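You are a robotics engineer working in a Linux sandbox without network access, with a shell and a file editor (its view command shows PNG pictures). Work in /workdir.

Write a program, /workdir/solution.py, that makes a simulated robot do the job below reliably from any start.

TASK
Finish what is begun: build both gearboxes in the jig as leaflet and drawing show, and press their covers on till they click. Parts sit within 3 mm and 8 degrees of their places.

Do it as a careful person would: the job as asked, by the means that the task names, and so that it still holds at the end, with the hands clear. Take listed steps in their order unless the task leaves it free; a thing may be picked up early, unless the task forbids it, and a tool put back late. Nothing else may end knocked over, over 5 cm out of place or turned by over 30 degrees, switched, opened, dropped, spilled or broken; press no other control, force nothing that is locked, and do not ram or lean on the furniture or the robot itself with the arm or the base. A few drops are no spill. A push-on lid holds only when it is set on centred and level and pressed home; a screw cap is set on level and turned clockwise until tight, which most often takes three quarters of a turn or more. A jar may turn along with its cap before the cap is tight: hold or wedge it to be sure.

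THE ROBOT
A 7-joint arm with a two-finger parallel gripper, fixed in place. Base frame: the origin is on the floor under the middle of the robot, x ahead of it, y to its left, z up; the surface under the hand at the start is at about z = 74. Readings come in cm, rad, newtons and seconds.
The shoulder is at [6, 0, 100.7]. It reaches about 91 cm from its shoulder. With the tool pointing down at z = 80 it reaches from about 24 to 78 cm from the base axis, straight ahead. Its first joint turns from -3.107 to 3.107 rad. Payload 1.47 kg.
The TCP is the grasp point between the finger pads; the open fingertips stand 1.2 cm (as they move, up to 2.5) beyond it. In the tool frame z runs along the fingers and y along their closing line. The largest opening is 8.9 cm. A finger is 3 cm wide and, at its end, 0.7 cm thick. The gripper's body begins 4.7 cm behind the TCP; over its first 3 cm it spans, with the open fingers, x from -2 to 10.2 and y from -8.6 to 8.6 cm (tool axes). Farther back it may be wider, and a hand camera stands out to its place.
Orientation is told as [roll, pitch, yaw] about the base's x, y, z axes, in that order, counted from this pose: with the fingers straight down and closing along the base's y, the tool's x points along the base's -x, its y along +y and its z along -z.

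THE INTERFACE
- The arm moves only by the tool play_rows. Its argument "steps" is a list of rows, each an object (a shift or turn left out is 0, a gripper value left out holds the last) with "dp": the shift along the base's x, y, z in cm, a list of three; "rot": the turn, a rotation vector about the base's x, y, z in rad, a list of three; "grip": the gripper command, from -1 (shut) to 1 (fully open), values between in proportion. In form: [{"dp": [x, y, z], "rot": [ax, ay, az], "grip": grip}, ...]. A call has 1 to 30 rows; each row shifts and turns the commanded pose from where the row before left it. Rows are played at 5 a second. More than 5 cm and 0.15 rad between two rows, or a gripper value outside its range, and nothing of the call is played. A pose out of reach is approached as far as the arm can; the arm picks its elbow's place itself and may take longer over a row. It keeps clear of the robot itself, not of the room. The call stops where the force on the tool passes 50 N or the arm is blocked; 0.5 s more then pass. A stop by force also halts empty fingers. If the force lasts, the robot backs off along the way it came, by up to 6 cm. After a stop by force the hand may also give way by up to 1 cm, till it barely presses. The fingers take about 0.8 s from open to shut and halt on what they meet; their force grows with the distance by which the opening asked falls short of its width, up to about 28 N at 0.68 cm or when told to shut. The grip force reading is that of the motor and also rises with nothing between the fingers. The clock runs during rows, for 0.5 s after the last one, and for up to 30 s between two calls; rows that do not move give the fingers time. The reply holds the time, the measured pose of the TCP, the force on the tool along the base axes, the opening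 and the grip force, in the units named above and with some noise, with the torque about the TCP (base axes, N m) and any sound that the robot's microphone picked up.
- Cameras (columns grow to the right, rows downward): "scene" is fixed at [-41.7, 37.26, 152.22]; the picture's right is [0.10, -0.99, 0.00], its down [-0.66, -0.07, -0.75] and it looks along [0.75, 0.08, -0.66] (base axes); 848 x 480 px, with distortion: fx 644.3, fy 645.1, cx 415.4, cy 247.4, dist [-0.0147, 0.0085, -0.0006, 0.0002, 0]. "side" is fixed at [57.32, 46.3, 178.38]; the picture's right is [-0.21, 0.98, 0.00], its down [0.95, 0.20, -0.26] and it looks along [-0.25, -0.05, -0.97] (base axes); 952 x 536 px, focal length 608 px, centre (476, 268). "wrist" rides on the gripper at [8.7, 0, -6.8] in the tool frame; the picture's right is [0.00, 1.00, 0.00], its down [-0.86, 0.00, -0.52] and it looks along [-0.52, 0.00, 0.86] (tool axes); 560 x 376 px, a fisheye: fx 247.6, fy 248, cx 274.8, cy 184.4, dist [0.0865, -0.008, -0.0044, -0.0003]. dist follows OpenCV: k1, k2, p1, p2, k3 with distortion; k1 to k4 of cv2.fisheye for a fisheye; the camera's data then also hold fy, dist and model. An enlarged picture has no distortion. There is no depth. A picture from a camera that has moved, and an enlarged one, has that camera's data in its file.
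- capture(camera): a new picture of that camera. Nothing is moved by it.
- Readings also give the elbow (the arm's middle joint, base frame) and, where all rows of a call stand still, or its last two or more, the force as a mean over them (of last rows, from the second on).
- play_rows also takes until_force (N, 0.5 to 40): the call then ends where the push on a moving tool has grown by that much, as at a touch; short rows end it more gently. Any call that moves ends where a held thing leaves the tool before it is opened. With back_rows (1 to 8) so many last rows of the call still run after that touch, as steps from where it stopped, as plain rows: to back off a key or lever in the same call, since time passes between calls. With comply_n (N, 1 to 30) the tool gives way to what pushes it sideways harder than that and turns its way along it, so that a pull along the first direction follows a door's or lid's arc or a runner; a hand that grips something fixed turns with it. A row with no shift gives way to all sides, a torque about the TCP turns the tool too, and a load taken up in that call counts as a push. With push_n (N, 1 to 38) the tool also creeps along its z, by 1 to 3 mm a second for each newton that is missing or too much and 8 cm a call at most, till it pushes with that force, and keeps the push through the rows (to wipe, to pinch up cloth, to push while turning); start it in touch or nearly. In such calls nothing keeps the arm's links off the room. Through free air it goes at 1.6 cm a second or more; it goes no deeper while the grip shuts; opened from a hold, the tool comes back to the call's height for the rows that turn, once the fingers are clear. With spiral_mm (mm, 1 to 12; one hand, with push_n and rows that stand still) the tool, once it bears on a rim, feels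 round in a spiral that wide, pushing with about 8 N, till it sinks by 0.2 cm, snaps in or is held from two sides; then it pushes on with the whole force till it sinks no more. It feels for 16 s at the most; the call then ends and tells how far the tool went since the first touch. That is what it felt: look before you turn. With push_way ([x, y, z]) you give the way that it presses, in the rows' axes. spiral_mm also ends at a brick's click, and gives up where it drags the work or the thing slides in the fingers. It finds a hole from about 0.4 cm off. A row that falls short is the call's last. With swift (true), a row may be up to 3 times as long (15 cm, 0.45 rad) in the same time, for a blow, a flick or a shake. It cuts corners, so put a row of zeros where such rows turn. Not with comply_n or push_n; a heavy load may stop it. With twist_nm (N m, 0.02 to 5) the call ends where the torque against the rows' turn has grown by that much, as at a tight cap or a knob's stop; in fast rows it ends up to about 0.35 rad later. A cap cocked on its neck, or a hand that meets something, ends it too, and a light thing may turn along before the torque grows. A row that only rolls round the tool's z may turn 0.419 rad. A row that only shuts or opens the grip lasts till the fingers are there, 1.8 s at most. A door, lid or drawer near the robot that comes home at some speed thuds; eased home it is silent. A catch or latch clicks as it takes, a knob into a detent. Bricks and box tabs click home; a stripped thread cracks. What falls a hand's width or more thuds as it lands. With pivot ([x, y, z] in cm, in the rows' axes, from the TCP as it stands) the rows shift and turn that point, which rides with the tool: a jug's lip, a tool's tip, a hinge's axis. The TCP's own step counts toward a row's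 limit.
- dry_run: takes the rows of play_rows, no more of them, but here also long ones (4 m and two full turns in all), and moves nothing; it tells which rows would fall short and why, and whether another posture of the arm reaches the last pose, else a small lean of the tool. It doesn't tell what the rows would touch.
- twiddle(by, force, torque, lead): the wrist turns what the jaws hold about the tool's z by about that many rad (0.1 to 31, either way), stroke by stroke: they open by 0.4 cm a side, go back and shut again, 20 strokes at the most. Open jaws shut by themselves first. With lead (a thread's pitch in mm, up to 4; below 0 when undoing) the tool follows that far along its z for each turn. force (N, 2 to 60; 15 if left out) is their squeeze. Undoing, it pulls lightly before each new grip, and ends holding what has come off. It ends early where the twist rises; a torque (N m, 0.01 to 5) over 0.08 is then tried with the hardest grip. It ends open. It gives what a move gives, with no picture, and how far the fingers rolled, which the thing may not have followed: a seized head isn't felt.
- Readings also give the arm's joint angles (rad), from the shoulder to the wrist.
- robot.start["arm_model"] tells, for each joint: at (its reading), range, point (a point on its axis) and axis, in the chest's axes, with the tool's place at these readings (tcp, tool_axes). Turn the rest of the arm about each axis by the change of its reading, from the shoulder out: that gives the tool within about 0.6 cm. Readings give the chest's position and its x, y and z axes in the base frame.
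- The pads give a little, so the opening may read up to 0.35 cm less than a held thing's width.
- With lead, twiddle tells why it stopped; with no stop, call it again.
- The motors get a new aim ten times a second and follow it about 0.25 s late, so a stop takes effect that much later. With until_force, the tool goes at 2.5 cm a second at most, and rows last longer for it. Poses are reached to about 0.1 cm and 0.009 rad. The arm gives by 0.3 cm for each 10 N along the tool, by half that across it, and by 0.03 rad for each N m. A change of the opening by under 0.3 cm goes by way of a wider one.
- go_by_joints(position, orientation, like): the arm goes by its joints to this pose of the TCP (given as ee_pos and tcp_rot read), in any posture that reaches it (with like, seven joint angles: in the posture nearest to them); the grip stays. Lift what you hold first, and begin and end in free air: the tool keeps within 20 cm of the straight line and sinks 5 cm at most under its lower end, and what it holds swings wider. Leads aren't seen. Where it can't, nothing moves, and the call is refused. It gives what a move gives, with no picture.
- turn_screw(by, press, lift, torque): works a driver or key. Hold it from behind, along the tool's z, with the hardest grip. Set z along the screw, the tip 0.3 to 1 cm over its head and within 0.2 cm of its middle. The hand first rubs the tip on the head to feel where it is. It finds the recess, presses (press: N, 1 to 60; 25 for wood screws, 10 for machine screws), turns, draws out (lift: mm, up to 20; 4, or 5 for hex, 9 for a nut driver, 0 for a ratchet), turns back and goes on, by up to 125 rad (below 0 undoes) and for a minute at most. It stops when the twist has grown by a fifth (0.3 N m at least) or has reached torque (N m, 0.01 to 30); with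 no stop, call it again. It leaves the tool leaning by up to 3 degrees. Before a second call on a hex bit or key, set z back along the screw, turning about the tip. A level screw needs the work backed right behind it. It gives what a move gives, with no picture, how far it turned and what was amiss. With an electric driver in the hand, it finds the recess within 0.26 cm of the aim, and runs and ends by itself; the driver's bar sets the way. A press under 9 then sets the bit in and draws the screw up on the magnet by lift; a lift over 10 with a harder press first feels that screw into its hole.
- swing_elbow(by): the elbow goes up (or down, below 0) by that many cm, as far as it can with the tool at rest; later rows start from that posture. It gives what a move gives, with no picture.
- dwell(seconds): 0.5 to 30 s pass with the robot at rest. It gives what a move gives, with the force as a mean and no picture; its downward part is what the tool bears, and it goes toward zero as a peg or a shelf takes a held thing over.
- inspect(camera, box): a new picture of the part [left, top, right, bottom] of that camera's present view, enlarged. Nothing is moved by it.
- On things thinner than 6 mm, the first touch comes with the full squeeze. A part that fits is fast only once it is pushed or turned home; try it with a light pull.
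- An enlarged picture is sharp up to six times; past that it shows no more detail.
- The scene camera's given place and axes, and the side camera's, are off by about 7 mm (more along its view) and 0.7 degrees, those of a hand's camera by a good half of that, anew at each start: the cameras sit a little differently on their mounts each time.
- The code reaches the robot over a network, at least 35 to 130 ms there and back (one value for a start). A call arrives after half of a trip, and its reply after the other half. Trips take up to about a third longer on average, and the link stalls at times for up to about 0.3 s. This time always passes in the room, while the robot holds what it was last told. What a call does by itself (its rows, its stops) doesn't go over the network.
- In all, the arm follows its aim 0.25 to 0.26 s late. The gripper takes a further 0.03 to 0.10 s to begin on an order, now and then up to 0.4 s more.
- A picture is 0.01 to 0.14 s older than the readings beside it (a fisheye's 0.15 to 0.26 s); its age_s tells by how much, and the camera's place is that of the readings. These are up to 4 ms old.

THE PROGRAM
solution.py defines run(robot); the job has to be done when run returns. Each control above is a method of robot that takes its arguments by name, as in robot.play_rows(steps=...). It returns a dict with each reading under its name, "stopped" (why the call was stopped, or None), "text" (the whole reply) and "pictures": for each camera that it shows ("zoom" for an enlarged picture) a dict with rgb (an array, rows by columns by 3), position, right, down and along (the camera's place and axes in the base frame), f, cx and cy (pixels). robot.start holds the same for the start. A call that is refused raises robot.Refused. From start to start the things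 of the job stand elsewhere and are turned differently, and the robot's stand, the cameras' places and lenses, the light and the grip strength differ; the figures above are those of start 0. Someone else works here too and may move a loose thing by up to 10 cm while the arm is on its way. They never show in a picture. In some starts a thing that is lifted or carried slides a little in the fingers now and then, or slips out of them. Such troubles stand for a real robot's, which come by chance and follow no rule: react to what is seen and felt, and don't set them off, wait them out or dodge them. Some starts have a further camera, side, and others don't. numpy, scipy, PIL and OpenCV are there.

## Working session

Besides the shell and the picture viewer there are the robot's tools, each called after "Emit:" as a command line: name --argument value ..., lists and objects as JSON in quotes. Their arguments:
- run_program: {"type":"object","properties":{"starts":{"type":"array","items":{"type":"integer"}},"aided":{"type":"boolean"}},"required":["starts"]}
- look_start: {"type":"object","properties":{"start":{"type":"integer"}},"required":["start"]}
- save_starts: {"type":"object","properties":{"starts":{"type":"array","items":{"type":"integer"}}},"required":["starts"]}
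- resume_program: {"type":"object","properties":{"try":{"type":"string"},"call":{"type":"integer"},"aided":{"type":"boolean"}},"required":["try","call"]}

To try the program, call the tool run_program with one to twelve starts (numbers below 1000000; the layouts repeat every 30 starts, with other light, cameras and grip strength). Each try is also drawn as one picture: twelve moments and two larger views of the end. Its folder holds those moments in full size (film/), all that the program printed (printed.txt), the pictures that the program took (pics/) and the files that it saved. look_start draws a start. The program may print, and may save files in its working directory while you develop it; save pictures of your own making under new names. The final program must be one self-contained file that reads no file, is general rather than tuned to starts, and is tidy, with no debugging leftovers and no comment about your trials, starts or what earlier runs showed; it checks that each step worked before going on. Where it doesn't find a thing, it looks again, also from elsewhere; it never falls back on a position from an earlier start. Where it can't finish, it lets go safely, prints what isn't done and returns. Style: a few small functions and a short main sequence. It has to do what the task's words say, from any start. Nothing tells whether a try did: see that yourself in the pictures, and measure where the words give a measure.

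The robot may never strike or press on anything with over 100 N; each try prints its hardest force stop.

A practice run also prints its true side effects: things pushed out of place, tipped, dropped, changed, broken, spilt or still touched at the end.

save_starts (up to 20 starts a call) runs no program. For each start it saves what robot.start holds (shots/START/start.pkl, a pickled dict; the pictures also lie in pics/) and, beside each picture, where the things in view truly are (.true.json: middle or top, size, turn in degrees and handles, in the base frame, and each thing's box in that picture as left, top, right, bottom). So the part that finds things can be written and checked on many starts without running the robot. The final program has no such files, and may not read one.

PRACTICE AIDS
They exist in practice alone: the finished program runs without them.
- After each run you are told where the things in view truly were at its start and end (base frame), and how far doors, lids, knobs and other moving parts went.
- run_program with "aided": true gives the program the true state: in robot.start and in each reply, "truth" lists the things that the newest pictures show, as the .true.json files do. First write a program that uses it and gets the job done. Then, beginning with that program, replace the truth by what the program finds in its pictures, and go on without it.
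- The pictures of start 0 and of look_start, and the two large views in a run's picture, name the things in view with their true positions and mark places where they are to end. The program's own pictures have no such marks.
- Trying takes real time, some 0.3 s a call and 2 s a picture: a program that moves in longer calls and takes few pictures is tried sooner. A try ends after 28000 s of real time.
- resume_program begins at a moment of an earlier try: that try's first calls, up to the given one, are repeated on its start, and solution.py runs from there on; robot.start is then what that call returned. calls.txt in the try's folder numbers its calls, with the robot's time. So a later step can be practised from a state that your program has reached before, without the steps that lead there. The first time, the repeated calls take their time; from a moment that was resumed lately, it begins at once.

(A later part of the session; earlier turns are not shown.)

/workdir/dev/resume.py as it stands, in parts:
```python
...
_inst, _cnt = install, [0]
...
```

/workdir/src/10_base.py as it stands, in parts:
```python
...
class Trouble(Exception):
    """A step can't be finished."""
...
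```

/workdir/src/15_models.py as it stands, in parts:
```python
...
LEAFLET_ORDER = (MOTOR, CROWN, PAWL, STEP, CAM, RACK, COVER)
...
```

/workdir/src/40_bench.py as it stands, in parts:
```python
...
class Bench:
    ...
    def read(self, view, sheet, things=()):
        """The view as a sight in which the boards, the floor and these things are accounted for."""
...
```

```bash
cd /workdir && cat src/40_bench.py
```

```text
# ---------------------------------------------------------------- what is where on the bench

BOARD_SLOPE = 1 / np.tan(np.radians(19))
CORRIDOR_Y = -5.0
CAMERA = np.array([-8.7, 0, 6.8])
SWEEPS = ((range(-9, 60, 21), -7), (range(-19, 70, 17), 0), (range(-14, 70, 19), -13))


def hand_points(opening, shut):
    """Points of the hand's underside, with all that the fingers sweep in shutting; the origin is at the tips."""
    pad = opening / 2
    side = np.vstack([box(np.linspace(-1.6, 1.6, 13), np.linspace(shut / 2, pad + 0.8, 8), (0, 0.3, 0.8, 1.5, 3)),
                      box((-0.9, 0, 0.9), (pad + 1.1, pad + 1.4), (0.85, 2.5, 4)), box((-0.6, 0.6), (pad + 4.2,), (7,)),
                      box((-3, 0, 3), (0, 5.1), (7.2, 10, 14)), box((-10.7, -7, 5.7), (0, 1.4), (8, 12.6)),
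                      box((-6, 0, 6), (0, 6), (18, 24, 30))])
    return np.vstack([side, side * (1, -1, 1)])


def tilt(kind, pose):
    """How far the part is from lying as it does in its seat."""
    return abs(np.arcsin(pose.R[2, 1])) if kind.round else np.arccos(np.clip(pose.R[2, 2], -1, 1))


def tidied(kind, pose):
    """Of the poses in which the part looks the same, the most upright."""
    if kind.round:
        return Pose.of(*pose.p, roll=np.arcsin(pose.R[2, 1]), yaw=np.arctan2(-pose.R[0, 1], pose.R[1, 1]))
    return pose @ Pose.of(roll=np.pi) if kind in (MOTOR, COVER) and pose.R[2, 2] < 0 else pose


def resting_heights(kind):
    return TABLE_Z - kind.shape.corners[:, 2].min() + np.array([0, TRAY_TOP])


class Bench:
    """Knows where things lie and how high they stand, and brings the hand there."""

    def __init__(self, hand):
        self.hand, self.tray = hand, calibrate(hand)
        self.plan = Sheet(self.tray @ Pose.of(20, -2), (130, 60), 0.1)
        self.forks = [self.tray @ fork for fork in FORKS]
        self.jig, self.parts = None, []
        views = []
        for xs, y in SWEEPS:
            views += self.sweep(xs, y)
            self.map_table(views)
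            sights = self.read_from_afar(views)
            self.jig = spot(sights, JIG, [Pose.of(yaw=yaw) for yaw in np.radians(range(-90, 90, 15))], TABLE_Z)
            if self.jig:
                break
        else:
            raise Trouble("the jig wasn't found")
        self.housings, self.slots = map(list, zip(*[self.find_housing(self.jig @ pocket) for pocket in POCKETS]))
        self.list_parts(sights)

    def list_parts(self, sights):
        """Notes roughly where the parts lie: the wheels and pawls in the forks, the rest on the table."""
        wheels = [kind for kind in 2 * LEAFLET_ORDER if kind.on_axle]
        ways = [[max((fork, fork @ FLIP), key=lambda pose: match(sights, kind.shape, pose)) for fork in self.forks]
                for kind in wheels]
        scores = [[likeness(sights, kind.shape, pose) for pose in poses] for kind, poses in zip(wheels, ways)]
        self.parts = [Part(wheels[n], ways[n][fork]) for n, fork in zip(*linear_sum_assignment(scores, maximize=True))]
        for shape, pose in self.others(None) + [(HOUSING, housing) for housing in self.housings]:
            account_for(sights, shape, pose)
        for kind in (COVER, COVER, MOTOR, MOTOR, RACK, RACK):
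            pose = spot(sights, kind.shape, turns(), resting_heights(kind)[0])
            if pose:
                account_for(sights, kind.shape, pose)
            self.parts.append(Part(kind, pose or self.jig, lost=pose is None))

    def seat(self, kind, n):
        """Where such a part belongs in housing n; the rack's knob also has to pass the jig's slot."""
        aside = self.housings[n].inverse()(self.slots[n])[1] * (kind is RACK)
        return self.housings[n] @ Pose(kind.seat) @ Pose.of(y=min(aside, 0.6 * aside))

    def others(self, part):
        """The shapes and poses of the jig and of the other parts whose places are known."""
        things = [(other.kind.shape, other.pose) for other in self.parts if other is not part and not other.lost]
        return things + [(JIG, self.jig)] * bool(self.jig)

    # -- room and ways

    def map_table(self, views):
        """Notes the table's colour and outline, and the boards that lean at its back."""
        strip = Sheet(self.tray @ Pose.of(0, -11), (20, 8), 0.2)
        colours = np.vstack([view.sample(strip.points).reshape(-1, 3) for view in views])
        self.table_colour = np.median(colours[colours.any(1)], 0)
        wood = paper = False
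        for view in views:
            sight = Sight(view, self.plan, self.table_colour)
            wood, paper = wood | (sight["table"] > 0), paper | (sight["white"] > 0)
        wood = ndimage.binary_opening(wood, np.ones((5, 60)))
        table = cv2.fillConvexPoly(np.zeros(wood.shape, np.uint8), cv2.convexHull(max(outlines(wood), key=len)), 1)
        paper = ndimage.binary_opening(paper, iterations=2) & (self.tray.inverse()(self.plan.points)[..., 1] > 0)
        labels, _ = ndimage.label(paper)
        paper &= np.bincount(labels.ravel())[labels] * self.plan.step ** 2 > 15
        depth = np.cumsum(ndimage.binary_opening(np.maximum.accumulate(paper), np.ones((1, 25))), 0)
        self.ground = np.float32(TABLE_Z + depth * self.plan.step * BOARD_SLOPE)
        self.on_table = (table > 0) & ~ndimage.binary_dilation(depth, iterations=2)

    def relief(self, part):
        """The height of the highest other thing over each cell of the plan."""
        heights = np.zeros_like(self.ground)
        pieces = [pose(piece) for shape, pose in [(TRAY, self.tray), *self.others(part)] for piece in shape.pieces]
        for piece in sorted(pieces, key=lambda piece: piece[:, 2].max()):
            cv2.fillConvexPoly(heights, cv2.convexHull(self.plan.cells(piece).round().astype(np.int32)), piece[:, 2].max())
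        return np.maximum(heights, self.ground)

    def headroom(self, points, heights):
        return (points[:, 2] - self.plan.read(heights, points)).min()

    def travel(self, goal, height=CRUISE_Z):
        """Goes over everything to above goal; it turns, and passes the boards, only well in front of them."""
        hand = self.hand
        ends = [pose.at_height(max(height, pose.p[2])) for pose in (hand.aim, goal)]
        depths = [self.tray.inverse()(pose.p)[1] for pose in ends]
        if abs(wrist_yaw(goal) - hand.yaw) > 0.3 or max(depths) > 3.5 and np.linalg.norm(ends[0].p - ends[1].p) > 10:
            ends[1:1] = [pose.shifted(min(0, CORRIDOR_Y - y) * self.tray.R[:, 1]) for pose, y in zip(ends, depths)]
        return hand.go(*ends)

    def travel_empty(self, goal):
        """The same for an empty hand, whose arm is first put in a good posture."""
        hand = self.hand
        if abs(hand.reading["joint angles"][2]) > 0.7:
            self.travel(self.tray @ Pose.of(np.clip(self.tray.inverse()(hand.aim.p)[0], 0, 35), -10, 16))
            hand.unwind()
        return self.travel(goal)

    def viewpoints(self, target, height, angles):
        """Hand poses that show the target at these angles (ahead, aside) from under the camera."""
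        body = hand_points(self.hand.opening + 1, 0) - 3 * UP
        eyes = [height * np.r_[-np.tan(np.radians(pair)), 1] for pair in angles]
        for lean, rise, turn in itertools.product((0, 0.2, 0.4, 0.6), (1, 1.3), sorted(range(-6, 6), key=abs)):
            frame = leaning(target, lean) @ Pose.of(yaw=self.hand.yaw + turn * np.pi / 6)
            poses = [frame @ Pose(rise * eye - CAMERA) for eye in eyes]
            if all(in_reach(pose) and self.headroom(pose(body), self.ground) > 2.5 for pose in poses):
                return poses
        return []

    # -- looking

    def sweep(self, xs, y):
        """Pictures of the table from high up, two at each of these places along it."""
        views = []
        for x in xs:
            poses = [leaning(self.tray((x, y, 0)), lean) @ Pose.of(z=20, yaw=self.tray.yaw) for lean in (0, 0.15, 0.3)]
            for pose in [pose for pose in poses if in_reach(pose)][:1]:
                self.travel_empty(pose)
                views += [self.hand.zoom(pose(box((-14, 10), span, (-20,))), rest=span[0] < -9) for span in ((-22, 2), (-2, 22))]
        return views

    def read(self, view, sheet, things=()):
        """The view as a sight in which the boards, the floor and these things are accounted for."""
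        sight = Sight(view, sheet, self.table_colour)
        rays = sheet.points - sight.eye
        sight.free &= self.plan.read(self.on_table, sight.eye + rays * (TABLE_Z - sight.eye[2]) / rays[..., 2:])
        for shape, pose in things:
            sight.account_for(shape, pose)
        return sight

    def read_from_afar(self, views, things=()):
        return [self.read(view, Sheet(Pose(view.middle(TABLE_Z + 1), self.tray.R), (34, 34), 0.1), things) for view in views]

    def close_up(self, target, sheet, height):
        """Three enlarged pictures of the sheet, from round the target."""
        views = []
        for pose in self.viewpoints(target, height, ((3, 0), (24, 21), (24, -21))):
            self.hand.go(pose) if views else self.travel_empty(pose)
            views.append(self.hand.zoom(sheet.points[::20, ::20].reshape(-1, 3)))
        return views

    def fit_housing(self, views, guesses):
        """The housing's pose, if the views show it clearly."""
        sheet = Sheet(guesses[0].shifted(JIG_TOP * UP), (14, 5), 0.03)
        sights = [self.read(view, sheet, [(part.kind.shape, part.pose) for part in self.parts
                                          if part.kind is RACK and not part.lost]) for view in views]
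        pose = best_fit(sights, HOUSING, guesses, FLAT)
        return by_edges(views, pose) if likeness(sights, HOUSING, pose) > 0.3 else None

    def find_housing(self, pocket):
        """The pose of the housing in this pocket, and the middle of the jig's slot at its end."""
        sheet = Sheet(pocket.shifted(JIG_TOP * UP), (14, 5), 0.03)
        for height in (15, 18):
            views = self.close_up(sheet.frame.p, sheet, height)
            pose = self.fit_housing(views, [pocket, pocket @ FLIP])
            if pose:
                across = Sheet(pose @ Pose.of(SLOT_X, 0, JIG_TOP, yaw=np.pi / 2), (3, 0.4), 0.01)
                y = shift_to_edges(views, [across], (-SLOT_WIDTH / 2, SLOT_WIDTH / 2), np.arange(-0.25, 0.25, 0.005))
                return pose, pose((SLOT_X, y, 0))
        raise Trouble("a housing wasn't found in the jig")

    def measure(self, sights, part, guess, least):
        """The part's pose in close sights: near the guess if it lies there, or else any; None if it isn't seen."""
        kind, shape = part.kind, part.kind.shape
        if not (part.lost or part.askew):
            pose = best_fit(sights, shape, [best_fit(sights, shape, [guess, guess @ FLIP], FLAT)], FREE)
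            pose = tidied(kind, pose)
            if tilt(kind, pose) < 0.3 and abs(pose.p[2] - guess.p[2]) < 0.45 and likeness(sights, shape, pose) > 1.4 * least:
                return pose
        guesses = [sights[0].scan(shape, way)[1] for way in turns(kind.rolls, kind.pitches)]
        guesses = [pose.at_height(TABLE_Z + z) for pose in guesses for z in np.arange(0.5, 3.6, 0.5)]
        pose = tidied(kind, best_fit(sights, shape, guesses, FREE))
        floor = TABLE_Z + 1.1 * (np.abs(self.jig.inverse()(pose.p)[:2]) < (6, 4)).all()
        return pose if likeness(sights, shape, pose) > least and pose.p[2] > floor + 0.05 else None

    def at_rest(self, sights, kind, pose):
        """The pose made exact, if the part lies in a fork or flat on the table or the tray."""
        if kind.on_axle:
            for fork in (fork @ flip for fork in self.forks for flip in (Pose(), FLIP)):
                miss = (fork.inverse() @ pose).minus(Pose())
                if (np.abs(miss) < (0.15, 0.7, 0.17, 0.15, 0.1, 0.1)).all():
                    return fork @ Pose.of(y=miss[1])
            return pose
        level = best_fit(sights, kind.shape, [Pose.of(*pose.p[:2], z, yaw=pose.yaw) for z in resting_heights(kind)], FLAT)
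        return level if match(sights, kind.shape, level) > 0.93 * match(sights, kind.shape, pose) else pose

    def examine(self, part, guess):
        """Looks closely for the part where it is guessed to be, and at a housing under it; tells whether it is there."""
        kind, reach = part.kind, part.kind.shape.radius + 1.7
        under = [n for n, housing in enumerate(self.housings) if (np.abs(housing.inverse()(guess.p)[:2]) < (7, 2.2)).all()]
        sheet = Sheet(Pose(guess.p, self.tray.R), (2 * reach, 2 * reach), 0.03)
        target, shown = guess.p, sheet
        for housing in (self.housings[n] for n in under):
            target = housing(np.clip(housing.inverse()(guess.p), -2.5, 2.5))
            shown = Sheet(housing.shifted(JIG_TOP * UP), (14, 7), 0.03)
        views = self.close_up(target, shown, 11 + 0.8 * reach)
        sights = [self.read(view, sheet, self.others(part)) for view in views]
        pose = self.measure(sights, part, guess, 0.15 if under else 0.3) if views else None
        if pose is None:
            return False
        part.pose, part.lost = pose if under else self.at_rest(sights, kind, pose), False
        for n in under * (kind is not COVER):
            self.housings[n] = self.fit_housing(views, [self.housings[n]]) or self.housings[n]
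        return True

    def find(self, part):
        """Finds the part: where it was last, else near there, else anywhere on the table."""
        if not part.lost and self.examine(part, part.pose):
            return
        part.lost, kind = True, part.kind
        x, y, _ = self.tray.inverse()(part.pose.p)
        for xs, y in (([x + 2], min(y, 0)), *SWEEPS):
            sights = self.read_from_afar(self.sweep(xs, y), self.others(part))
            for _ in range(3 * bool(sights)):
                guess = spot(sights, kind.shape, turns(kind.rolls[::2], kind.pitches[::4], 30), TABLE_Z + 1)
                if guess is None:
                    break
                if self.examine(part, guess):
                    return
                account_for(sights, kind.shape, guess)
        raise Trouble(f"a {kind.name} wasn't found")
```

```bash
cd /workdir && cat src/50_plan.py
```

```text
# ---------------------------------------------------------------- choosing how to grip

APPROACH_GAP, RELEASE_GAP, SQUEEZE = 1.0, 0.6, 0.5
RELEASE_Z = TABLE_Z + JIG_TOP + 0.08
PITCHES = np.radians(range(-55, 56, 5))


@dataclass
class Move:
    """Where the fingertips take a part and let it go, how wide it is there, and where it is to end."""
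    pick: Pose
    release: Pose
    width: float
    goal: Pose
    rough: bool = False    # the part may turn in the fingers as they shut


def tool_at(tips, width):
    return tips.backed(tip_depth(max(width, 1.6)))


def room(bench, tips, width, gap, heights):
    """How far the hand is above things with its tips there; very negative if it can't get there."""
    if not in_reach(tool_at(tips, width)):
        return -np.inf
    return bench.headroom(tips(hand_points(width + gap, width)), heights)


def direct_move(bench, part, seat, tips, width):
    """The move straight to the seat with the fingertips at this point of the part, if there is room for it."""
    def twist(hold):
        return sum(abs(wrist_yaw(end @ hold) - wrist_yaw(bench.tray)) for end in (part.pose, seat))

    heights = bench.relief(part)
    for hold in sorted((Pose(tips), Pose(tips) @ FLIP), key=twist):
        pick, release = part.pose @ hold, seat @ hold
        release = release.at_height(max(release.p[2], RELEASE_Z))
        if room(bench, pick, width, APPROACH_GAP, heights) > 0.05 < room(bench, release, width, RELEASE_GAP, bench.ground):
            return Move(pick, release, width, seat)
    return None


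def seating_move(bench, part, seat):
    """The move to the seat in the part's usual grip, if it lies level."""
    kind = part.kind
    return direct_move(bench, part, seat, kind.tips, kind.width) if tilt(kind, part.pose) < 0.1 else None


def squaring_move(bench, part, seat):
    """The move that takes a wheel off the edges of its notches, by the top of its disc, and sets it square into them."""
    disc, lying = part.kind.shape.pieces[0], seat.inverse() @ part.pose
    middle, on_both_ends = disc.mean(0), tilt(part.kind, lying) < 0.07
    x = lying(middle if on_both_ends else (0, -np.sign(lying.R[2, 1]), 0))[0]
    part.pose = seat @ Pose((x, lying(middle)[1] - middle[1], 0.2 if on_both_ends else 0.08))
    goal = seat.at_height(part.pose.p[2] + 0.15)
    return direct_move(bench, part, goal, (1.25, middle[1], 0.36), np.ptp(disc[:, 1]))


def pinches(part, cloud, axes, pitches):
    """The cost, the tips' pose and the width of each way to pinch the part along one of these axes."""
    stride = max(0.2, part.kind.shape.radius / 10)
    for axis, pitch in itertools.product(axes, np.radians(pitches)):
        ahead = np.cross(axis, UP) / np.hypot(*axis[:2])
        frame = Pose(part.pose.p, np.c_[ahead, axis, np.cross(ahead, axis)]) @ Pose.of(pitch=pitch)
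        x, y, z = (frame.inverse() @ part.pose)(cloud).T
        for shift, tip in itertools.product(np.arange(x.min() - 1.2, x.max() + 1.2, stride), np.arange(z.min(), z.max(), 0.1)):
            inside = np.minimum(1.5 - np.abs(x - shift), z - tip)
            if inside.max() > 0.15:
                low, high = y[inside > -0.1].min(), y[inside > -0.1].max()
                depth = min(inside[y < low + 0.02].max(), inside[y > high - 0.02].max())
                if depth > 0.15 and high - low < 7:
                    cost = 3 * max(0, 0.5 - depth) + 0.3 * abs(pitch) + 0.1 * abs(shift) + 0.4 * (high - low < 0.6)
                    yield cost, frame @ Pose((shift, (low + high) / 2, tip)), high - low


def clear_place(bench, part, heights):
    """The nearest place on the bare table, in easy reach, with room all round the part."""
    space = ndimage.distance_transform_edt(bench.on_table & (heights <= TABLE_Z)) * bench.plan.step
    points = bench.plan.points
    span = np.linalg.norm(points - SHOULDER, axis=2)
    costs = (np.linalg.norm(points - part.pose.p, axis=2) + 10 * np.maximum(0, part.kind.shape.radius + 4 - space)
             + 99 * ((span < 45) | (span > 65) | (bench.tray.inverse()(points)[..., 1] > CORRIDOR_Y)))
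    return points.reshape(-1, 3)[costs.argmin()]


def fork_set_downs(bench, cloud, hold, width, heights, forks, pitch):
    """The drop and the tips' pose for each way to set the held wheel or pawl into a fork, at this pitch of the hand."""
    axis = (Pose.of(pitch=pitch) @ hold).R[:, 1]
    for fork in forks if abs(axis[2]) < 0.12 else []:
        turned = Pose.of(pitch=pitch, yaw=fork.yaw - np.arctan2(-axis[0], axis[1]))
        tips = turned.shifted(fork.p - turned(hold.p))
        foot = (tips @ hold)(cloud)[:, 2].min() - TABLE_Z - TRAY_TOP
        drop = max(0.05, -foot, 0.1 - room(bench, tips, width, RELEASE_GAP, heights))
        if drop < 0.3:
            yield drop, tips.shifted(drop * UP)


def table_set_downs(bench, part, cloud, hold, width, heights, place, pitch):
    """The same for setting the held part down at the place."""
    for yaw in ((part.pose @ hold.inverse()).yaw, bearing(Pose(place)) - np.pi):
        turned = Pose.of(pitch=pitch, yaw=yaw)
        tips = turned.shifted(place - turned(hold.p) * (1, 1, 0) - ((turned @ hold)(cloud)[:, 2].min() - 0.05) * UP)
        drop = max(0, 0.1 - room(bench, tips, width, RELEASE_GAP, heights))
        if drop < 0.6:
            yield drop, tips.shifted(drop * UP)


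def set_downs(bench, part, cloud, hold, width, heights, place, forks, budget):
    """The cost and the tips' pose for setting the held part down as level as can be: in a fork, and at the place."""
    costs = sorted((tilt(part.kind, Pose.of(pitch=pitch) @ hold) + 0.15 * abs(pitch), pitch) for pitch in PITCHES)
    in_fork = ((cost + drop, tips) for cost, pitch in costs if cost < budget
               for drop, tips in fork_set_downs(bench, cloud, hold, width, heights, forks, pitch))
    on_table = ((2 * (cost + part.kind.on_axle) + drop, tips) for cost, pitch in costs if 2 * (cost + part.kind.on_axle) < budget
                for drop, tips in table_set_downs(bench, part, cloud, hold, width, heights, place, pitch))
    return [*itertools.islice(in_fork, 1), *itertools.islice(on_table, 1)]


def staging_move(bench, part, chance):
    """The best move that brings an awkward part to where, and nearer to how, its usual grip needs it."""
    shape, heights = part.kind.shape, bench.relief(part)
    cloud = np.vstack([filled(piece, shape.radius / 12) for piece in shape.pieces])
    place, best = clear_place(bench, part, heights), (np.inf, None)
    forks = [fork @ flip for fork in sorted(bench.forks, key=lambda fork: np.linalg.norm(fork.p - part.pose.p))
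             if part.kind.on_axle and bench.plan.read(heights, fork.p) < fork.p[2] for flip in (Pose(), FLIP)]
    own_axes = [axis for axis in (*part.pose.R.T, *-part.pose.R.T) if abs(axis[2]) < 0.3]
    any_axes = [(bench.tray @ way).R[:, 1] for way in turns(step=15)]
    for rough, axes, pitches in ((False, own_axes, (0, -15, 15, -30, 30, -45, 45, -55, 55)), (True, any_axes, (0, -25, 25))):
        ways = [(cost + chance(), *rest) for cost, *rest in pinches(part, cloud, axes, pitches)]
        for cost, pick, width in sorted(ways, key=lambda way: way[0]):
            if cost < best[0] and room(bench, pick, width, APPROACH_GAP, heights) > 0.05:
                hold = pick.inverse() @ part.pose
                for extra, release in set_downs(bench, part, cloud, hold, width, heights, place, forks[:4 * (not rough)], best[0] - cost):
                    if cost + extra < best[0]:
                        best = (cost + extra, Move(pick, release, width, release @ hold, rough))
        if best[1]:
            return best[1]
    return None
```

```bash
cd /workdir && cat src/60_job.py
```

```text
# ---------------------------------------------------------------- the job

def holds(hand, move):
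    return max(0.1, 0 if move.rough else move.width - 0.35) < hand.width < move.width + 0.3


def withdraw(hand, opening):
    """Opens, and draws the fingers straight out."""
    hand.open_to(opening)
    hand.go(hand.aim.backed(1.5), step=0.6)


def pick(bench, move, height):
    """Grips the part; gives the tool's pose for letting it go, or None if the fingers didn't close on it."""
    hand, grasp = bench.hand, tool_at(move.pick, move.width)
    hand.opening = move.width + APPROACH_GAP
    if bench.travel(grasp.backed(2.2), height) and hand.go(grasp.backed(2.2)) and hand.feel_to(grasp, 6):
        hand.settle(grasp, (0.1, 0.06, 0.05))
        miss = (grasp.inverse() @ hand.pose).p
        hand.open_to(0.0 if move.rough else max(0.0, move.width - SQUEEZE), rows=5)
        if holds(hand, move):
            return tool_at(move.release, move.width) @ Pose.of(x=miss[0])
    withdraw(hand, move.width + APPROACH_GAP)
    return None


def lower(hand, kind, move, release, to_seat):
    """Comes down exactly on the release pose; a motor comes down behind its seat, and is pushed up to its rib."""
    ahead = 0.11 * move.goal.R[:, 0] * (to_seat and kind is MOTOR)
    hangs_free = to_seat and kind not in (MOTOR, COVER)
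    above = release if hangs_free else release.shifted(0.8 * UP - ahead)
    if hand.feel_to(above, 5):
        hand.settle(above, (0.025, 0.03, 0.05) if kind.on_axle else (0.04, 0.04, 0.06))
    if not hangs_free:
        hand.feel_to(release.shifted(-ahead), 5, step=0.15)
    if ahead.any():
        hand.go(hand.aim.shifted(2 * ahead))


def carry(bench, part, move, to_seat):
    """Makes the move, and notes where the part should now be."""
    hand, height = bench.hand, CRUISE_Z + (0 if to_seat else part.kind.shape.radius / 2)
    release = pick(bench, move, height)
    if release is None:
        return
    arrived = (hand.go(hand.aim.shifted(1.2 * UP), step=0.5) and bench.travel(release, height)
               and hand.go(release.shifted(1.2 * UP)))
    if arrived and holds(hand, move):
        lower(hand, part.kind, move, release, to_seat)
    part.pose = move.goal
    if np.linalg.norm((hand.pose.p - release.p)[:2]) > 0.5:
        part.pose, part.lost = hand.pose, True
        if holds(hand, move):
            hand.feel_to(hand.aim.at_height(TABLE_Z + 2.7), 4)
    hand.open_to(move.width + RELEASE_GAP)
    if to_seat and part.kind.on_axle and move.width == part.kind.width and np.linalg.norm(hand.pose.p - release.p) < 0.15:
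        hand.open_to(move.width - 0.2)    # shutting once more centres an axle that has come down on a wall
    withdraw(hand, move.width + RELEASE_GAP)


def fingertips_on(bench, frame):
    """The tool's pose with its fingertips at the frame, the handier way round."""
    tools = [(frame @ flip).backed(tip_depth(bench.hand.opening)) for flip in (Pose(), FLIP)]
    return min(tools, key=lambda tool: abs(wrist_yaw(tool) - bench.hand.yaw) + 9 * (not in_reach(tool)))


def top_of(bench, kind, n):
    """Where the fingertips, set for it, come to rest over a seated part: on the motor, or else on the walls."""
    x, z, bench.hand.opening = {MOTOR: (0, 0.6, 0.4), RACK: (0.8, 0, 0.4)}.get(kind, (1, 0, 1.55))
    return bench.housings[n] @ Pose.of(kind.seat[0] + x, 0, JIG_TOP + z)


def feels_down(bench, kind, n):
    """Whether the fingertips come down as far as they do over a seated part."""
    hand, tool = bench.hand, fingertips_on(bench, top_of(bench, kind, n))
    if bench.travel(tool) and hand.feel_to(tool.shifted(0.3 * UP), 5):
        hand.go(tool.shifted(-0.15 * UP), step=0.15)
    height = hand.pose.p[2] - tool.p[2]
    hand.go(tool.shifted(2 * UP))
    return height < 0.09


def rub_in(bench, part, n):
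    """Rubs a motor or an axle that has caught on an edge toward its seat."""
    hand, top = bench.hand, top_of(bench, part.kind, n)
    off = bench.housings[n].inverse()(part.pose.p)[0] - part.kind.seat[0]
    strokes = np.copysign(0.5, off) * np.array([1, -1, 1]) if part.kind.on_axle else (0.25, -0.25, 0.25)
    path = [fingertips_on(bench, top @ Pose.of(stroke, 0, 0.08)) for stroke in strokes]
    start = path[0].shifted(0.6 * UP)
    if bench.travel(start) and hand.feel_to(start, 5) and hand.settle(start, 0.05):
        hand.go(*path, step=0.1)
    hand.go(hand.aim.shifted(1.5 * UP))


def press_home(bench, seat, heard):
    """Presses on the cover with the fingertips; tells whether it has clicked and lies at its height."""
    hand = bench.hand
    hand.opening = 0.8
    for x, force in ((-0.5, 12), (-3.5, 20), (3.5, 20), (-0.5, 30)):
        top = fingertips_on(bench, seat @ Pose.of(x, 0, 0.5))
        bench.travel(top, top.p[2] + 1.5)
        hand.go(top.shifted(0.7 * UP))
        hand.feel_to(top.shifted(-1.5 * UP), force, step=0.12)
        gap = hand.pose.p[2] - top.p[2]
        hand.go(top.shifted(1.5 * UP))
        if abs(gap) < 0.15 and any("snap" in sound or "click" in sound for sound in hand.sounds[heard:]):
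            return True
        if gap > 0.25:
            break
    return False


def is_within(part, seat, shifts, turn):
    """Whether the part is within these shifts of its seat and within this turn; a motor's roll is left to the touch."""
    miss = (seat.inverse() @ part.pose).minus(Pose())
    angle = np.arccos(min(1, part.pose.R[:, 0] @ seat.R[:, 0])) if part.kind is MOTOR else np.linalg.norm(miss[3:])
    return not part.lost and (np.abs(miss[:3]) < shifts).all() and angle < turn


def is_over_seat(bench, part, n):
    return is_within(part, bench.seat(part.kind, n), (1.3, 0.5, 0.7), 0.6)


def sits(bench, part, n, heard):
    """Whether the part has been felt and seen in its seat, or clicked on; otherwise it is found where it lies."""
    placed = is_over_seat(bench, part, n)
    if part.kind is COVER:
        if placed and press_home(bench, bench.seat(COVER, n), heard):
            return True
        if not placed:
            bench.housings[n], _ = bench.find_housing(bench.housings[n])
    down = placed and part.kind is not COVER and feels_down(bench, part.kind, n)
    part.askew = placed and not down and part.kind is RACK
    bench.find(part)
    return down and is_within(part, bench.seat(part.kind, n), (0.35, 0.35, 0.5), 0.45)


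def install(bench, part, n):
    """Brings the part to its seat in housing n, and makes sure that it sits there."""
    kind, rng, heard, mends = part.kind, np.random.default_rng(0), len(bench.hand.sounds), 0
    for attempt in range(ATTEMPTS):
        if sits(bench, part, n, heard):
            return
        seat, over_seat = bench.seat(kind, n), is_over_seat(bench, part, n)
        if over_seat and kind not in (RACK, COVER) and mends < 4:
            mends += 1
            move = squaring_move(bench, part, seat) if kind.round else None
            carry(bench, part, move, to_seat=True) if move else rub_in(bench, part, n)
            continue
        move = None if over_seat else seating_move(bench, part, seat)
        aside = None if move else staging_move(bench, part, lambda: rng.random() * 0.1 * attempt)
        if move or aside:
            carry(bench, part, move or aside, to_seat=bool(move))
            mends = 0
    raise Trouble(f"a {kind.name} couldn't be brought to its seat")


def recheck(bench, parts, n):
    """Feels over all that is in housing n, from the rack back to the motor, and mends what has come up."""
    for part in sorted(parts, key=lambda part: -part.kind.seat[0]):
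        if part.kind is not COVER and not feels_down(bench, part.kind, n):
            install(bench, part, n)


def run(robot):
    hand = Hand(robot)
    hand.opening = 3.0
    steps = [(kind, n) for kind in LEAFLET_ORDER for n in range(len(POCKETS))]
    try:
        bench = Bench(hand)
        while steps:
            kind, n = steps[0]
            parts = {kind: [part for part in bench.parts if part.kind is kind][n] for kind in LEAFLET_ORDER}
            if kind is COVER:
                recheck(bench, parts.values(), n)
            install(bench, parts[kind], n)
            steps.pop(0)
        print("Both gearboxes are built, and their covers have clicked on.")
    except (Trouble, robot.Refused) as trouble:
        print(f"Stopped, as {trouble}. Not done:", ", ".join(f"{kind.name} {n + 1}" for kind, n in steps))
    hand.go(hand.aim.at_height(max(hand.aim.p[2], TABLE_Z + 18)))
```

```bash
cd /workdir && cat dev/hooks.py dev/rec.py dev/st.py dev/resume.py dev/brief.py dev/mk.sh dev/ed.py dev/calls.py; ls start0/pics
```

```text
import time as _time
np.set_printoptions(precision=2, suppress=True, linewidth=200)
_NAME = {'motor': 'can motor', 'rack': 'slide rack', 'cover': 'housing cover'}
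_R = [None]
def L(*a): _R[0].log(*a)
def _truth(name, p):
    T = [t for t in getattr(_R[0], 'lastpic', {}).get('truth', []) if t['name'] == _NAME.get(name, name)] if 'lastpic' in _R[0].__dict__ else []
    return min(T, key=lambda t: np.linalg.norm(np.array(t['centre']) - p)) if T else None
def _wrap(owner, name, after=None, before=None):
    f = owner[name] if isinstance(owner, dict) else getattr(owner, name)
    def g(*a, **k):
        if before: before(*a, **k)
        t = _time.process_time(); r = f(*a, **k)
        if after: after(r, _time.process_time() - t, *a, **k)
        return r
    owner.__setitem__(name, g) if isinstance(owner, dict) else setattr(owner, name, g)
def _pp(b, p): return f"{b.jig.inverse()(p.p)} y{np.degrees(wrapped(p.yaw - b.jig.yaw)):.0f}"
def _state(b):
    import pickle
    P = lambda p: (p.p, p.R)
    d = dict(slots=getattr(b, 'slots', None), fix=P(b.hand.fix), tray=P(b.tray), jig=P(b.jig), housings=[P(h) for h in getattr(b, 'housings', [])], parts=[(p.kind.name, P(p.pose), p.lost) for p in b.parts], colour=b.table_colour, n=_R[0].n)
    return d
def _dump(kind, b, **k):
    import pickle
    with open('states.pkl', 'ab') as f: pickle.dump(dict(kind=kind, **_state(b), **k), f)
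def _a_meas(r, t, b, sights, part, guess, least):
    if r is None: L('  measure', part.kind.name, 'NONE', f'{t:.0f}s'); return
    tr = _truth(part.kind.name, r.p)
    L('  measure', part.kind.name, _pp(b, r), f'tilt {np.degrees(tilt(part.kind, r)):.0f} like {likeness(sights, part.kind.shape, r):.2f} {t:.0f}s',
      *([f"err {np.linalg.norm(r.p - tr['centre']):.1f} z{tr['centre'][2] - 74:.1f} t{tr['tilt']}"] if tr else []))
def _b_exam(b, part, guess):
    _R[0].tag = 'examine ' + part.kind.name; _dump('examine', b, part=b.parts.index(part), guess=(guess.p, guess.R))
    if part.lost: L('  EXAMINE lost', part.kind.name, _pp(b, guess))
def _a_house(r, t, b, views, guesses):
    tr = _truth('housing half', guesses[0].p)
    if r is None: L('  HOUSING none'); return
    L('  housing', _pp(b, r), f'{np.degrees(wrapped(r.yaw - b.tray.yaw)):.1f}', *([f"err {((r.p - tr['centre']) @ r.R)[:2]}"] if tr else []))
def _b_sweep(b, xs, y): _R[0].tag = 'sweep'; L('SWEEP' if b.parts else 'sweep', np.round(list(xs)), round(y))
def _a_list(r, t, b, sights):
    import pickle
    pickle.dump((b.ground, b.on_table), open('ground.pkl', 'wb')) if False else np.savez_compressed('ground.npz', ground=b.ground, on_table=b.on_table)
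    L('parts', f'{t:.0f}s', ' | '.join(f"{p.kind.name[:4]} {'LOST' if p.lost else np.round(b.jig.inverse()(p.pose.p)[:2], 1)}" for p in b.parts))
def _att(p): return np.degrees(Rotation.from_matrix(p.R).as_euler('xyz')).round()
def _b_carry(b, part, move, to_seat):
    _R[0].tag = 'carry'; _dump('carry', b, part=b.parts.index(part))
    if not to_seat: L('STAGE', part.kind.name, 'ROUGH' * move.rough, f'w {move.width:.2f} pick', _pp(b, move.pick), _att(move.pick)[:2], 'release', _pp(b, move.release), _att(move.release)[:2], f'tilt {np.degrees(tilt(part.kind, move.goal)):.0f}')
def _a_carry(r, t, b, part, move, to_seat):
    if part.lost: L('  DROPPED', part.kind.name, _pp(b, part.pose))
def _a_pick(r, t, b, move, height):
    if r is None: L('  PICK FAILED', b.hand.width, move.width)
def _a_within(r, t, part, seat, shifts, turn):
    m = part.pose.minus(seat)
    if np.linalg.norm(m[:3]) < 1.8 and np.size(shifts) > 1 and shifts[0] < 1: L('  near' if r else '  NOT NEAR', part.kind.name, m[:3] @ seat.R, np.degrees(m[3:] @ seat.R).round())
def _a_stage(r, t, b, part, chance):
    if r is None: L('NO MOVE', part.kind.name)
    if t > 10: L('  staging took', round(t))
_wrap(Bench, 'measure', _a_meas); _wrap(Bench, 'examine', before=_b_exam); _wrap(Bench, 'fit_housing', _a_house)
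_wrap(Bench, 'sweep', before=_b_sweep); _wrap(Bench, 'list_parts', _a_list)
_wrap(Bench, 'find_housing', before=lambda b, p: (setattr(_R[0], 'tag', 'housing'), _dump('housing', b, pocket=(p.p, p.R))))
_wrap(Hand, 'unwind', lambda r, t, h: L('  unwind', h.reading['joint angles']))
_wrap(Hand, 'settle', lambda r, t, h, g, *a: None if r else L('  SETTLE failed', h.pose.minus(g)))
_G = globals()
_wrap(_G, 'carry', _a_carry, _b_carry); _wrap(_G, 'pick', _a_pick); _wrap(_G, 'is_within', _a_within); _wrap(_G, 'staging_move', _a_stage)
_wrap(_G, 'install', before=lambda b, part, n: L('install', part.kind.name, n))
_wrap(_G, 'press_home', lambda r, t, b, s, h: L('  pressed' if r else '  PRESS FAILED', b.hand.sounds[h:]))
_run = run
def run(robot):
    _R[0] = Recorder(robot); _R[0].tag = 'cal'
    try: _run(_R[0])
    finally: L('end', round(_time.process_time()))
_wrap(_G, 'rub_in', None, lambda b, part, n: (L('  RUB'), _dump('rub', b)))
_wrap(_G, 'feels_down', lambda r, t, b, k, n: L('  felt' if r else '  FELT HIGH', k.name, round(_R[0].before['ee_pos'][2] - 78.49, 2)))
_wrap(_G, 'squaring_move', lambda r, t, *a: L('  SQUARE', bool(r)))


class Recorder:
    def __init__(s, robot):
        import pickle, time
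        s.r, s.start, s.Refused, s.n = robot, robot.start, robot.Refused, 0
        s.f = open('rec.pkl', 'wb'); s.pickle = pickle; s.tag = ''; s.out = open('log.txt', 'w'); s.last = robot.start
    def log(s, *a): print(f'[{s.n} {s.last.get("time", 0):.0f}s]', *a, file=s.out, flush=True)
    def __getattr__(s, name):
        def call(**k):
            r = getattr(s.r, name)(**k); s.n += 1
            if 'ee_pos' in r: s.before, s.last = s.last, r
            if r.get('pictures'): s.lastpic = r
            d = {a: b for a, b in r.items() if a != 'pictures'}
            pics = {c: {a: b for a, b in p.items() if a != 'rgb'} for c, p in r.get('pictures', {}).items()}
            s.pickle.dump(dict(n=s.n, name=name, args=k, reply=d, pics=pics, tag=s.tag, pose=(s.last['ee_pos'], s.last['tcp_rot'], s.last['grip_width'])), s.f); s.f.flush()
            if name == 'play_rows' and (r['stopped'] or 'heard' in r['text'] or 'out of reach' in r['text']):
                s.log('   #', r['stopped'], 'OUT OF REACH' * ('out of reach' in r['text']), [l for l in r['text'].splitlines() if 'heard' in l], r['ee_pos'], r['grip_width'])
            return r
        return call
import sys; sys.path.insert(0,'/workdir/dev')
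from ld import *; from mont import mont; from ov import *
np.set_printoptions(precision=2,suppress=True,linewidth=200)
def states(run):
    S=[]
    with open(run+'/states.pkl','rb') as f:
        while True:
            try: S.append(pickle.load(f))
            except EOFError: return S
def bench(m,run,s):
    P=lambda a:m.Pose(*a); K={k.name:k for k in m.LEAFLET_ORDER}
    b=m.Bench.__new__(m.Bench); b.tray=P(s['tray']); b.jig=P(s['jig']); b.housings=[P(h) for h in s['housings']]
    b.plan=m.Sheet(b.tray@m.Pose.of(20,-2),(130,60),.1); b.forks=[b.tray@f for f in m.FORKS]; b.table_colour=s['colour']
    b.parts=[m.Part(K[n],P(p),l) for n,p,l in s['parts']]; g=np.load(run+'/ground.npz'); b.ground=g['ground']; b.on_table=g['on_table']; b.fix=P(s['fix']); b.slots=s.get('slots') or [h((6.12,0,0)) for h in b.housings]; return b
def views(m,R,s,k=3):
    P=[r for r in R if 'file' in r and r['n']>s['n']][:k]; return [m.View(r['pic'],m.Pose(*s['fix'])) for r in P],(P[-1]['reply'].get('truth') if P else None)
NAME={'motor':'can motor','rack':'slide rack','cover':'housing cover'}
def near(T,name,p):
    c=[t for t in T if t['name']==NAME.get(name,name)]; return min(c,key=lambda t:np.linalg.norm(np.array(t['centre'])-p)) if c else None
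"""usage: resume.py RUN CALL FIRST_STEP [N_STEPS]  -> dev/res_snip.py (state at or before CALL; steps counted 0..13)"""
import sys,base64,zlib; sys.path.insert(0,'/workdir/dev')
from st import *
run,call,first=sys.argv[1],int(sys.argv[2]),int(sys.argv[3]); count=int(sys.argv[4]) if len(sys.argv)>4 else 14
S=states(run); s=[s for s in S if s['n']<=call][-1]; g=np.load(run+'/ground.npz')
s=dict(s); s['ground']=g['ground']; s['on_table']=g['on_table']
blob=base64.b64encode(zlib.compress(pickle.dumps(s),9)).decode(); print('state of call',s['n'],s['kind'],len(blob))
open('dev/res_snip.py','w').write(f'''

def _init(b, hand):
    import base64, zlib, pickle
    s = pickle.loads(zlib.decompress(base64.b64decode("{blob}")))
    P = lambda a: Pose(*a); K = {{k.name: k for k in LEAFLET_ORDER}}
    b.hand = hand; hand.fix = P(s['fix']); b.tray = P(s['tray']); b.jig = P(s['jig']); b.housings = [P(h) for h in s['housings']]
    b.plan = Sheet(b.tray @ Pose.of(20, -2), (130, 60), .1); b.forks = [b.tray @ f for f in FORKS]; b.table_colour = s['colour']
    b.parts = [Part(K[n], P(p), l) for n, p, l in s['parts']]; b.ground = s['ground']; b.on_table = s['on_table']
    np.savez_compressed('ground.npz', ground=b.ground, on_table=b.on_table)
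Bench.__init__ = _init
_inst, _cnt = install, [0]
def install(b, part, n):
    _cnt[0] += 1
    if {first} < _cnt[0] <= {first + count}: _inst(b, part, n)
_run2 = run
def run(robot):
    a = robot.dwell(seconds=.5); a = dict(a); a['pictures'] = robot.capture(camera='wrist')['pictures']
    class W:
        start = a; Refused = robot.Refused
        def __getattr__(s, k): return getattr(robot, k)
    _run2(W())
''')
"""one line per step, only with the unusual things"""
import sys,re
for run in sys.argv[1:]:
    try: T=open(run+'/log.txt').read().splitlines()
    except OSError: print(run,'no log'); continue
    out=[]; cur=None
    for l in T:
        n=re.match(r'\[(\d+) (\d+)s\] *(.*)',l)
        if not n: continue
        k,t,x=n.groups()
        if x.startswith('install'): cur=[x[8:12].strip()+x[-1]]; out.append(cur); continue
        if cur is None:
            if 'LOST' in x or 'none' in x or x.startswith('#'): out.append(['init:',k,x[:60] if 'LOST' not in x else 'LOST '+' '.join(re.findall(r'(\w+) +LOST',x))])
            continue
        if x.startswith('STAGE'): cur.append(f"{k}:stage{'R'*('ROUGH' in x)}")
        elif x.startswith('RUB'): cur.append(f"{k}:rub")
        elif x.startswith('SQUARE'): cur.append(f"{k}:sq{x[7]}")
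        elif x.startswith('FELT HIGH'): cur.append(f"{k}:hi{x.split()[-1]}")
        elif x.startswith('NOT NEAR'): cur.append(f"{k}:far")
        elif x.startswith('SWEEP'): cur.append(f'{k}:sweep')
        elif x.startswith('#'):
            if 'OUT OF' in x: cur.append(f'{k}:REACH')
            elif 'blocked' in x or '50 N' in x or 'passed' in x: cur.append(f'{k}:BLOCK')
            elif 'as much as was asked' in x and 'snap' not in x: cur.append(f'{k}:touch')
            elif 'thud' in x: cur.append(f'{k}:thud')
        else:
            for w in ('DROPPED','NO MOVE','PICK FAILED','NONE','SETTLE','PRESS FAILED','HOUSING none'):
                if w in x: cur.append(f'{k}:{w}')
            e=re.search(r'err (\d+\.\d) ',x)
            if e and 'measure' in x and float(e[1])>.35: cur.append(f'{k}:ERR{e[1]}')
    print('==',run[5:],T[-1],open(run+'/printed.txt').read()[:60].strip())
    print('   ',' | '.join(' '.join(c[:22]) for c in out if len(c)>1))
cd /workdir; cat src/*.py dev/rec.py dev/hooks.py "$@" > solution.py; python3 -c "import solution"
def sub(f,a,b):
    f='/workdir/src/'+f; s=open(f).read(); assert s.count(a)==1,(f,s.count(a),a); open(f,'w').write(s.replace(a,b))
def between(f,a,b,new):
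    f='/workdir/src/'+f; s=open(f).read(); i=s.index(a); j=s.index(b,i) if b else len(s); open(f,'w').write(s[:i]+new+s[j:])
import sys; sys.path.insert(0,'/workdir/dev')
from st import *
m=mod(); run=sys.argv[1]; R=load(run); a,b=int(sys.argv[2]),int(sys.argv[3]); S=states(run); s=[s for s in S if s['n']<=max(a,S[0]['n'])][-1]; tray=m.Pose(*s['tray']); J=m.Pose(m.Pose(*s['jig']).p,tray.R)
for r in R:
    if a<=r['n']<=b and r['name']!='inspect':
        d=r['reply']; k={x:y for x,y in r['args'].items() if x not in('steps','seconds','position','orientation','like')}; st=r['args'].get('steps',[])
        p=m.Pose.of(*d['ee_pos'],*d['tcp_rot'])
        print(r['n'],r['name'][:5],len(st) or '',k or '',f"g{(st[-1]['grip']+1)*4.45:.2f}" if st else '','->',J.inverse()(p.p),f"y{np.degrees(m.wrapped(p.yaw-J.yaw)):.0f} w{d['grip_width']} gf{d['grip_force']} F{d['ft_force']}",(d['stopped'] or '')[:50])
000_scene.json
000_scene.png
000_side.json
000_side.png
000_wrist.json
000_wrist.png
```

```bash
cd /workdir && python3 - <<'E'
s=open('dev/resume.py').read()
s=s.replace("b.on_table = s['on_table']\n","b.on_table = s['on_table']; b.slots = s.get('slots') or [h((6.12, 0, 0)) for h in b.housings]\n")
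s=s.replace('''    _cnt[0] += 1
    if {first} < _cnt[0] <= {first + count}: _inst(b, part, n)
''','''    k = 2 * LEAFLET_ORDER.index(part.kind) + n
    if _cnt[0] or k == {first}:
        _cnt[0] = 1
        if k >= {first + count}: raise Trouble('the test is over')
        _inst(b, part, n)
_rech = recheck
def recheck(b, parts, n):
    if 12 + n >= {first}: _cnt[0] = 1; _rech(b, parts, n)
''')
open('dev/resume.py','w').write(s)
E
cat dev/ld.py; grep -n "measure\|STAGE\|NO MOVE" runs/021_start1/log.txt | sed -n '/pawl/p' | head -30; grep -n "rack" runs/021_start4/log.txt | head -20;  grep -n "rack" runs/021_start22/log.txt | head -20
```

```text
import pickle,glob,json,cv2,numpy as np,os
def load(run):
    R=[]
    with open(run+'/rec.pkl','rb') as f:
        while True:
            try: R.append(pickle.load(f))
            except EOFError: break
    files=[x for x in sorted(glob.glob(run+'/pics/*.png'),key=lambda x:int(os.path.basename(x).split('_')[0])) if not os.path.basename(x).startswith('000_')]
    k=len(files)-sum(len(r['pics']) for r in R)
    for r in R:
        for c,p in r['pics'].items():
            r['file']=files[k]; k+=1; r['pic']=Lazy(p); r['pic'].file=r['file']
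    return R
class Lazy(dict):
    def __missing__(s,k):
        if k!='rgb': raise KeyError(k)
        s[k]=cv2.imread(s.file)[...,::-1].copy(); return s[k]
def mod():
    import types
    m=types.ModuleType('m'); src=''.join(open(f).read() for f in sorted(glob.glob('/workdir/src/*.py')))
    open('/tmp/all.py','w').write(src); exec(compile(src,'/tmp/all.py','exec'),m.__dict__); return m
115:[758 1110s]   measure stop pawl [-23.63   6.08   1.65] y0 tilt 1 like 0.81 1s err 0.2 z1.5 t90
116:[785 1150s]   measure stop pawl [0.37 2.09 1.95] y1 tilt 3 like 0.63 1s err 0.3 z1.7 t90
121:[798 1168s]   measure stop pawl [-23.62   1.07   1.68] y-0 tilt 2 like 0.81 1s err 0.2 z1.5 t90
123:[818 1196s]   measure stop pawl NONE 23s
126:[831 1240s]   measure stop pawl [-10.39  -0.21   0.29] y-120 tilt 157 like 0.76 24s err 0.2 z0.4 t90
127:[831 1240s] STAGE stop pawl  w 0.28 pick [-10.7    0.08   1.88] y-131 [ 3. 45.] release [-10.08  -6.97   1.31] y-98 [  0. -45.] tilt 67
129:[847 1296s]   measure stop pawl [-10.4   -0.21   0.28] y-121 tilt 158 like 0.71 26s err 0.2 z0.4 t90
130:[847 1296s] STAGE stop pawl  w 0.28 pick [-10.71   0.07   1.87] y49 [ -3. -45.] release [-9.15 -7.16  1.32] y49 [-0. 45.] tilt 68
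132:[865 1356s]   measure stop pawl [-10.32  -0.16   0.24] y-120 tilt 156 like 0.67 28s err 0.2 z0.4 t90
133:[865 1356s] STAGE stop pawl  w 0.28 pick [-10.48   0.29   1.54] y49 [ -3. -30.] release [-9.32 -7.37  1.34] y49 [ 0. 50.] tilt 76
134:[890 1425s]   measure stop pawl [-10.02 -10.85   0.26] y-116 tilt 157 like 0.79 26s err 0.2 z0.4 t90
135:[890 1425s] STAGE stop pawl  w 0.28 pick [-10.3  -10.61   1.16] y-116 [ 0. 30.] release [-9.96 -8.37  1.41] y-98 [  0. -45.] tilt 82
136:[915 1496s]   measure stop pawl [ -9.37 -11.53   0.29] y-118 tilt 169 like 0.77 23s err 0.1 z0.4 t90
137:[915 1496s] STAGE stop pawl  w 0.28 pick [ -9.73 -11.73   0.69] y-94 [-2. 15.] release [-9.48 -9.17  1.44] y-94 [ -0. -45.] tilt 109
138:[939 1559s]   measure stop pawl [ -9.33 -10.65   0.3 ] y-98 tilt 158 like 0.71 26s err 0.1 z0.4 t90
139:[939 1559s] STAGE stop pawl  w 0.28 pick [ -9.73 -10.95   1.57] y-97 [  0. -45.] release [ -9.66 -10.66   1.42] y-97 [-0. 25.] tilt 88
140:[963 1623s]   measure stop pawl [-7.88 -8.05  0.28] y-113 tilt 158 like 0.75 24s err 0.1 z0.4 t90
141:[963 1623s] STAGE stop pawl  w 0.28 pick [-8.1  -7.68  0.9 ] y-115 [ -0. -30.] release [-8.73 -9.74  1.78] y-115 [ 0. 30.] tilt 98
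142:[991 1695s]   measure stop pawl [-7.7  -8.36  0.25] y-110 tilt 158 like 0.73 27s err 0.2 z0.4 t90
143:[991 1695s] STAGE stop pawl  w 0.28 pick [-8.17 -8.7   1.43] y-101 [  3. -45.] release [ -8.42 -10.78   1.33] y-101 [ 0. 25.] tilt 88
147:[1007 1754s]   measure stop pawl [-7.72 -8.36  0.29] y-106 tilt 158 like 0.60 31s err 0.1 z0.4 t90
148:[1007 1754s] STAGE stop pawl  w 0.28 pick [-8.18 -8.71  1.48] y-100 [  2. -45.] release [ -8.42 -10.79   1.33] y-100 [ 0. 25.] tilt 88
151:[1021 1803s]   measure stop pawl [-7.71 -8.38  0.24] y-111 tilt 159 like 0.63 26s err 0.2 z0.4 t90
152:[1021 1803s] STAGE stop pawl  w 0.28 pick [-8.14 -8.51  1.36] y-101 [  3. -45.] release [ -8.4  -10.65   1.51] y-101 [ 0. 25.] tilt 89
154:[1082 1919s]   measure stop pawl [-6.76 -8.49  0.28] y-88 tilt 158 like 0.71 24s err 0.1 z0.4 t90
155:[1082 1919s] STAGE stop pawl  w 0.28 pick [-7.11 -8.65  1.41] y-97 [ -2. -45.] release [ -7.82 -10.79   1.51] y-97 [ 0. 25.] tilt 88
4:[64 96s] parts 52s crow [-27.8   1.1] | stop [-23.4   1.1] | step [-19.    6.1] | cam  [-14.6   6.1] | crow [-27.8   6.1] | stop [-23.4   6.1] | step [-19.    1.1] | cam  [-14.6   1.1] | cove [13.9 -1.9] | cove [10.4  9.7] | moto [-16.7  12.5] | moto [-34.    1.1] | rack [31.  9.] | rack [ 28.8 -11.3]
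185:[1190 1675s] install rack 0
187:[1201 1690s]   measure rack [30.99  8.91  0.37] y-24 tilt 2 like 0.72 1s err 0.1 z0.3 t0
188:[1222 1721s]   measure rack [4.5  2.16 1.5 ] y1 tilt 3 like 0.57 1s err 0.1 z1.4 t0
190:[1222 1721s]   near rack [-0.04  0.    0.1 ] [3. 1. 1.]
192:[1226 1730s] install rack 1
193:[1235 1741s]   measure rack [ 28.81 -11.3    0.36] y96 tilt 3 like 0.68 1s err 0.1 z0.3 t0
195:[1263 1793s]   measure rack [ 4.68 -2.09  1.59] y1 tilt 3 like 0.38 1s err 0.3 z1.7 t90
197:[1263 1793s]   near rack [0.1  0.16 0.19] [1. 2. 1.]
199:[1267 1802s] STAGE rack  w 0.62 pick [ 8.13 -1.78  1.09] y1 [ 1. 15.] release [21.86 -9.14  0.38] y1 [ 0. 10.] tilt 3
201:[1301 1855s]   measure rack [ 4.24 -2.37  1.59] y-4 tilt 4 like 0.31 1s err 0.3 z1.7 t90
203:[1301 1855s]   near rack [-0.14 -0.18  0.19] [-2.  4. -4.]
205:[1305 1863s] NO MOVE rack
207:[1314 1885s]   measure rack [ 4.28 -2.39  1.59] y0 tilt 4 like 0.32 1s err 0.3 z1.7 t90
209:[1314 1885s]   near rack [-0.1  -0.21  0.19] [-1.  4.  0.]
211:[1318 1894s] NO MOVE rack
214:[1329 1920s]   measure rack [ 4.23 -2.53  1.59] y0 tilt 3 like 0.31 1s err 0.4 z1.7 t90
216:[1329 1920s]   NOT NEAR rack [-0.16 -0.35  0.19] [-0.  3.  0.]
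217:[1329 1920s] NO MOVE rack
219:[1338 1945s]   measure rack [ 4.24 -2.54  1.58] y1 tilt 4 like 0.28 1s err 0.4 z1.7 t90
4:[64 96s] parts 51s crow [-28.    1.2] | stop [-23.6   6.2] | step [-19.2   6.2] | cam  [-14.8   1.2] | crow [-28.    6.2] | stop [-23.6   1.2] | step [-19.2   1.2] | cam  [-14.8   6.2] | cove [  6.8 -10.8] | cove [32.1  7.2] | moto [-40.9   9.1] | moto [14.6 -0. ] | rack [-7.3 11.8] | rack [ 2.8 11. ]
208:[1370 2008s] install rack 0
209:[1379 2020s]   measure rack [-7.28 11.7   0.28] y179 tilt 11 like 0.76 1s err 0.1 z0.3 t0
210:[1404 2062s]   measure rack [4.09 2.19 1.53] y0 tilt 5 like 0.50 1s err 0.1 z1.4 t0
212:[1404 2062s]   near rack [0.1  0.02 0.13] [ 5. -2.  1.]
214:[1408 2071s] install rack 1
215:[1417 2082s]   measure rack [ 2.77 10.93  0.32] y-66 tilt 4 like 0.79 1s err 0.1 z0.3 t0
216:[1417 2082s] STAGE rack  w 4.60 pick [ 2.88 10.97  0.1 ] y24 [0. 0.] release [15.19 -1.4   0.15] y24 [0. 0.] tilt 0
217:[1447 2131s]   measure rack [15.18 -1.5   0.32] y-65 tilt 7 like 0.88 1s err 0.1 z0.3 t0
218:[1473 2172s]   measure rack [ 4.43 -2.05  1.58] y0 tilt 2 like 0.35 1s err 0.4 z1.7 t90
220:[1473 2172s]   near rack [0.1  0.16 0.18] [ 2. -1.  0.]
222:[1477 2181s] NO MOVE rack
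224:[1486 2201s]   measure rack [ 4.49 -2.1   1.57] y-0 tilt 2 like 0.38 1s err 0.4 z1.7 t90
226:[1486 2201s]   near rack [0.18 0.12 0.17] [ 2. -1. -0.]
228:[1490 2210s] NO MOVE rack
230:[1499 2230s]   measure rack [ 4.52 -2.2   1.53] y-0 tilt 3 like 0.39 1s err 0.3 z1.7 t90
232:[1499 2230s]   near rack [ 0.2  -0.    0.13] [ 3.  0. -0.]
234:[1503 2239s] NO MOVE rack
236:[1512 2260s]   measure rack [ 4.49 -2.23  1.52] y-0 tilt 5 like 0.38 1s err 0.4 z1.7 t90
238:[1512 2260s]   near rack [ 0.18 -0.01  0.12] [5. 0. 0.]
```

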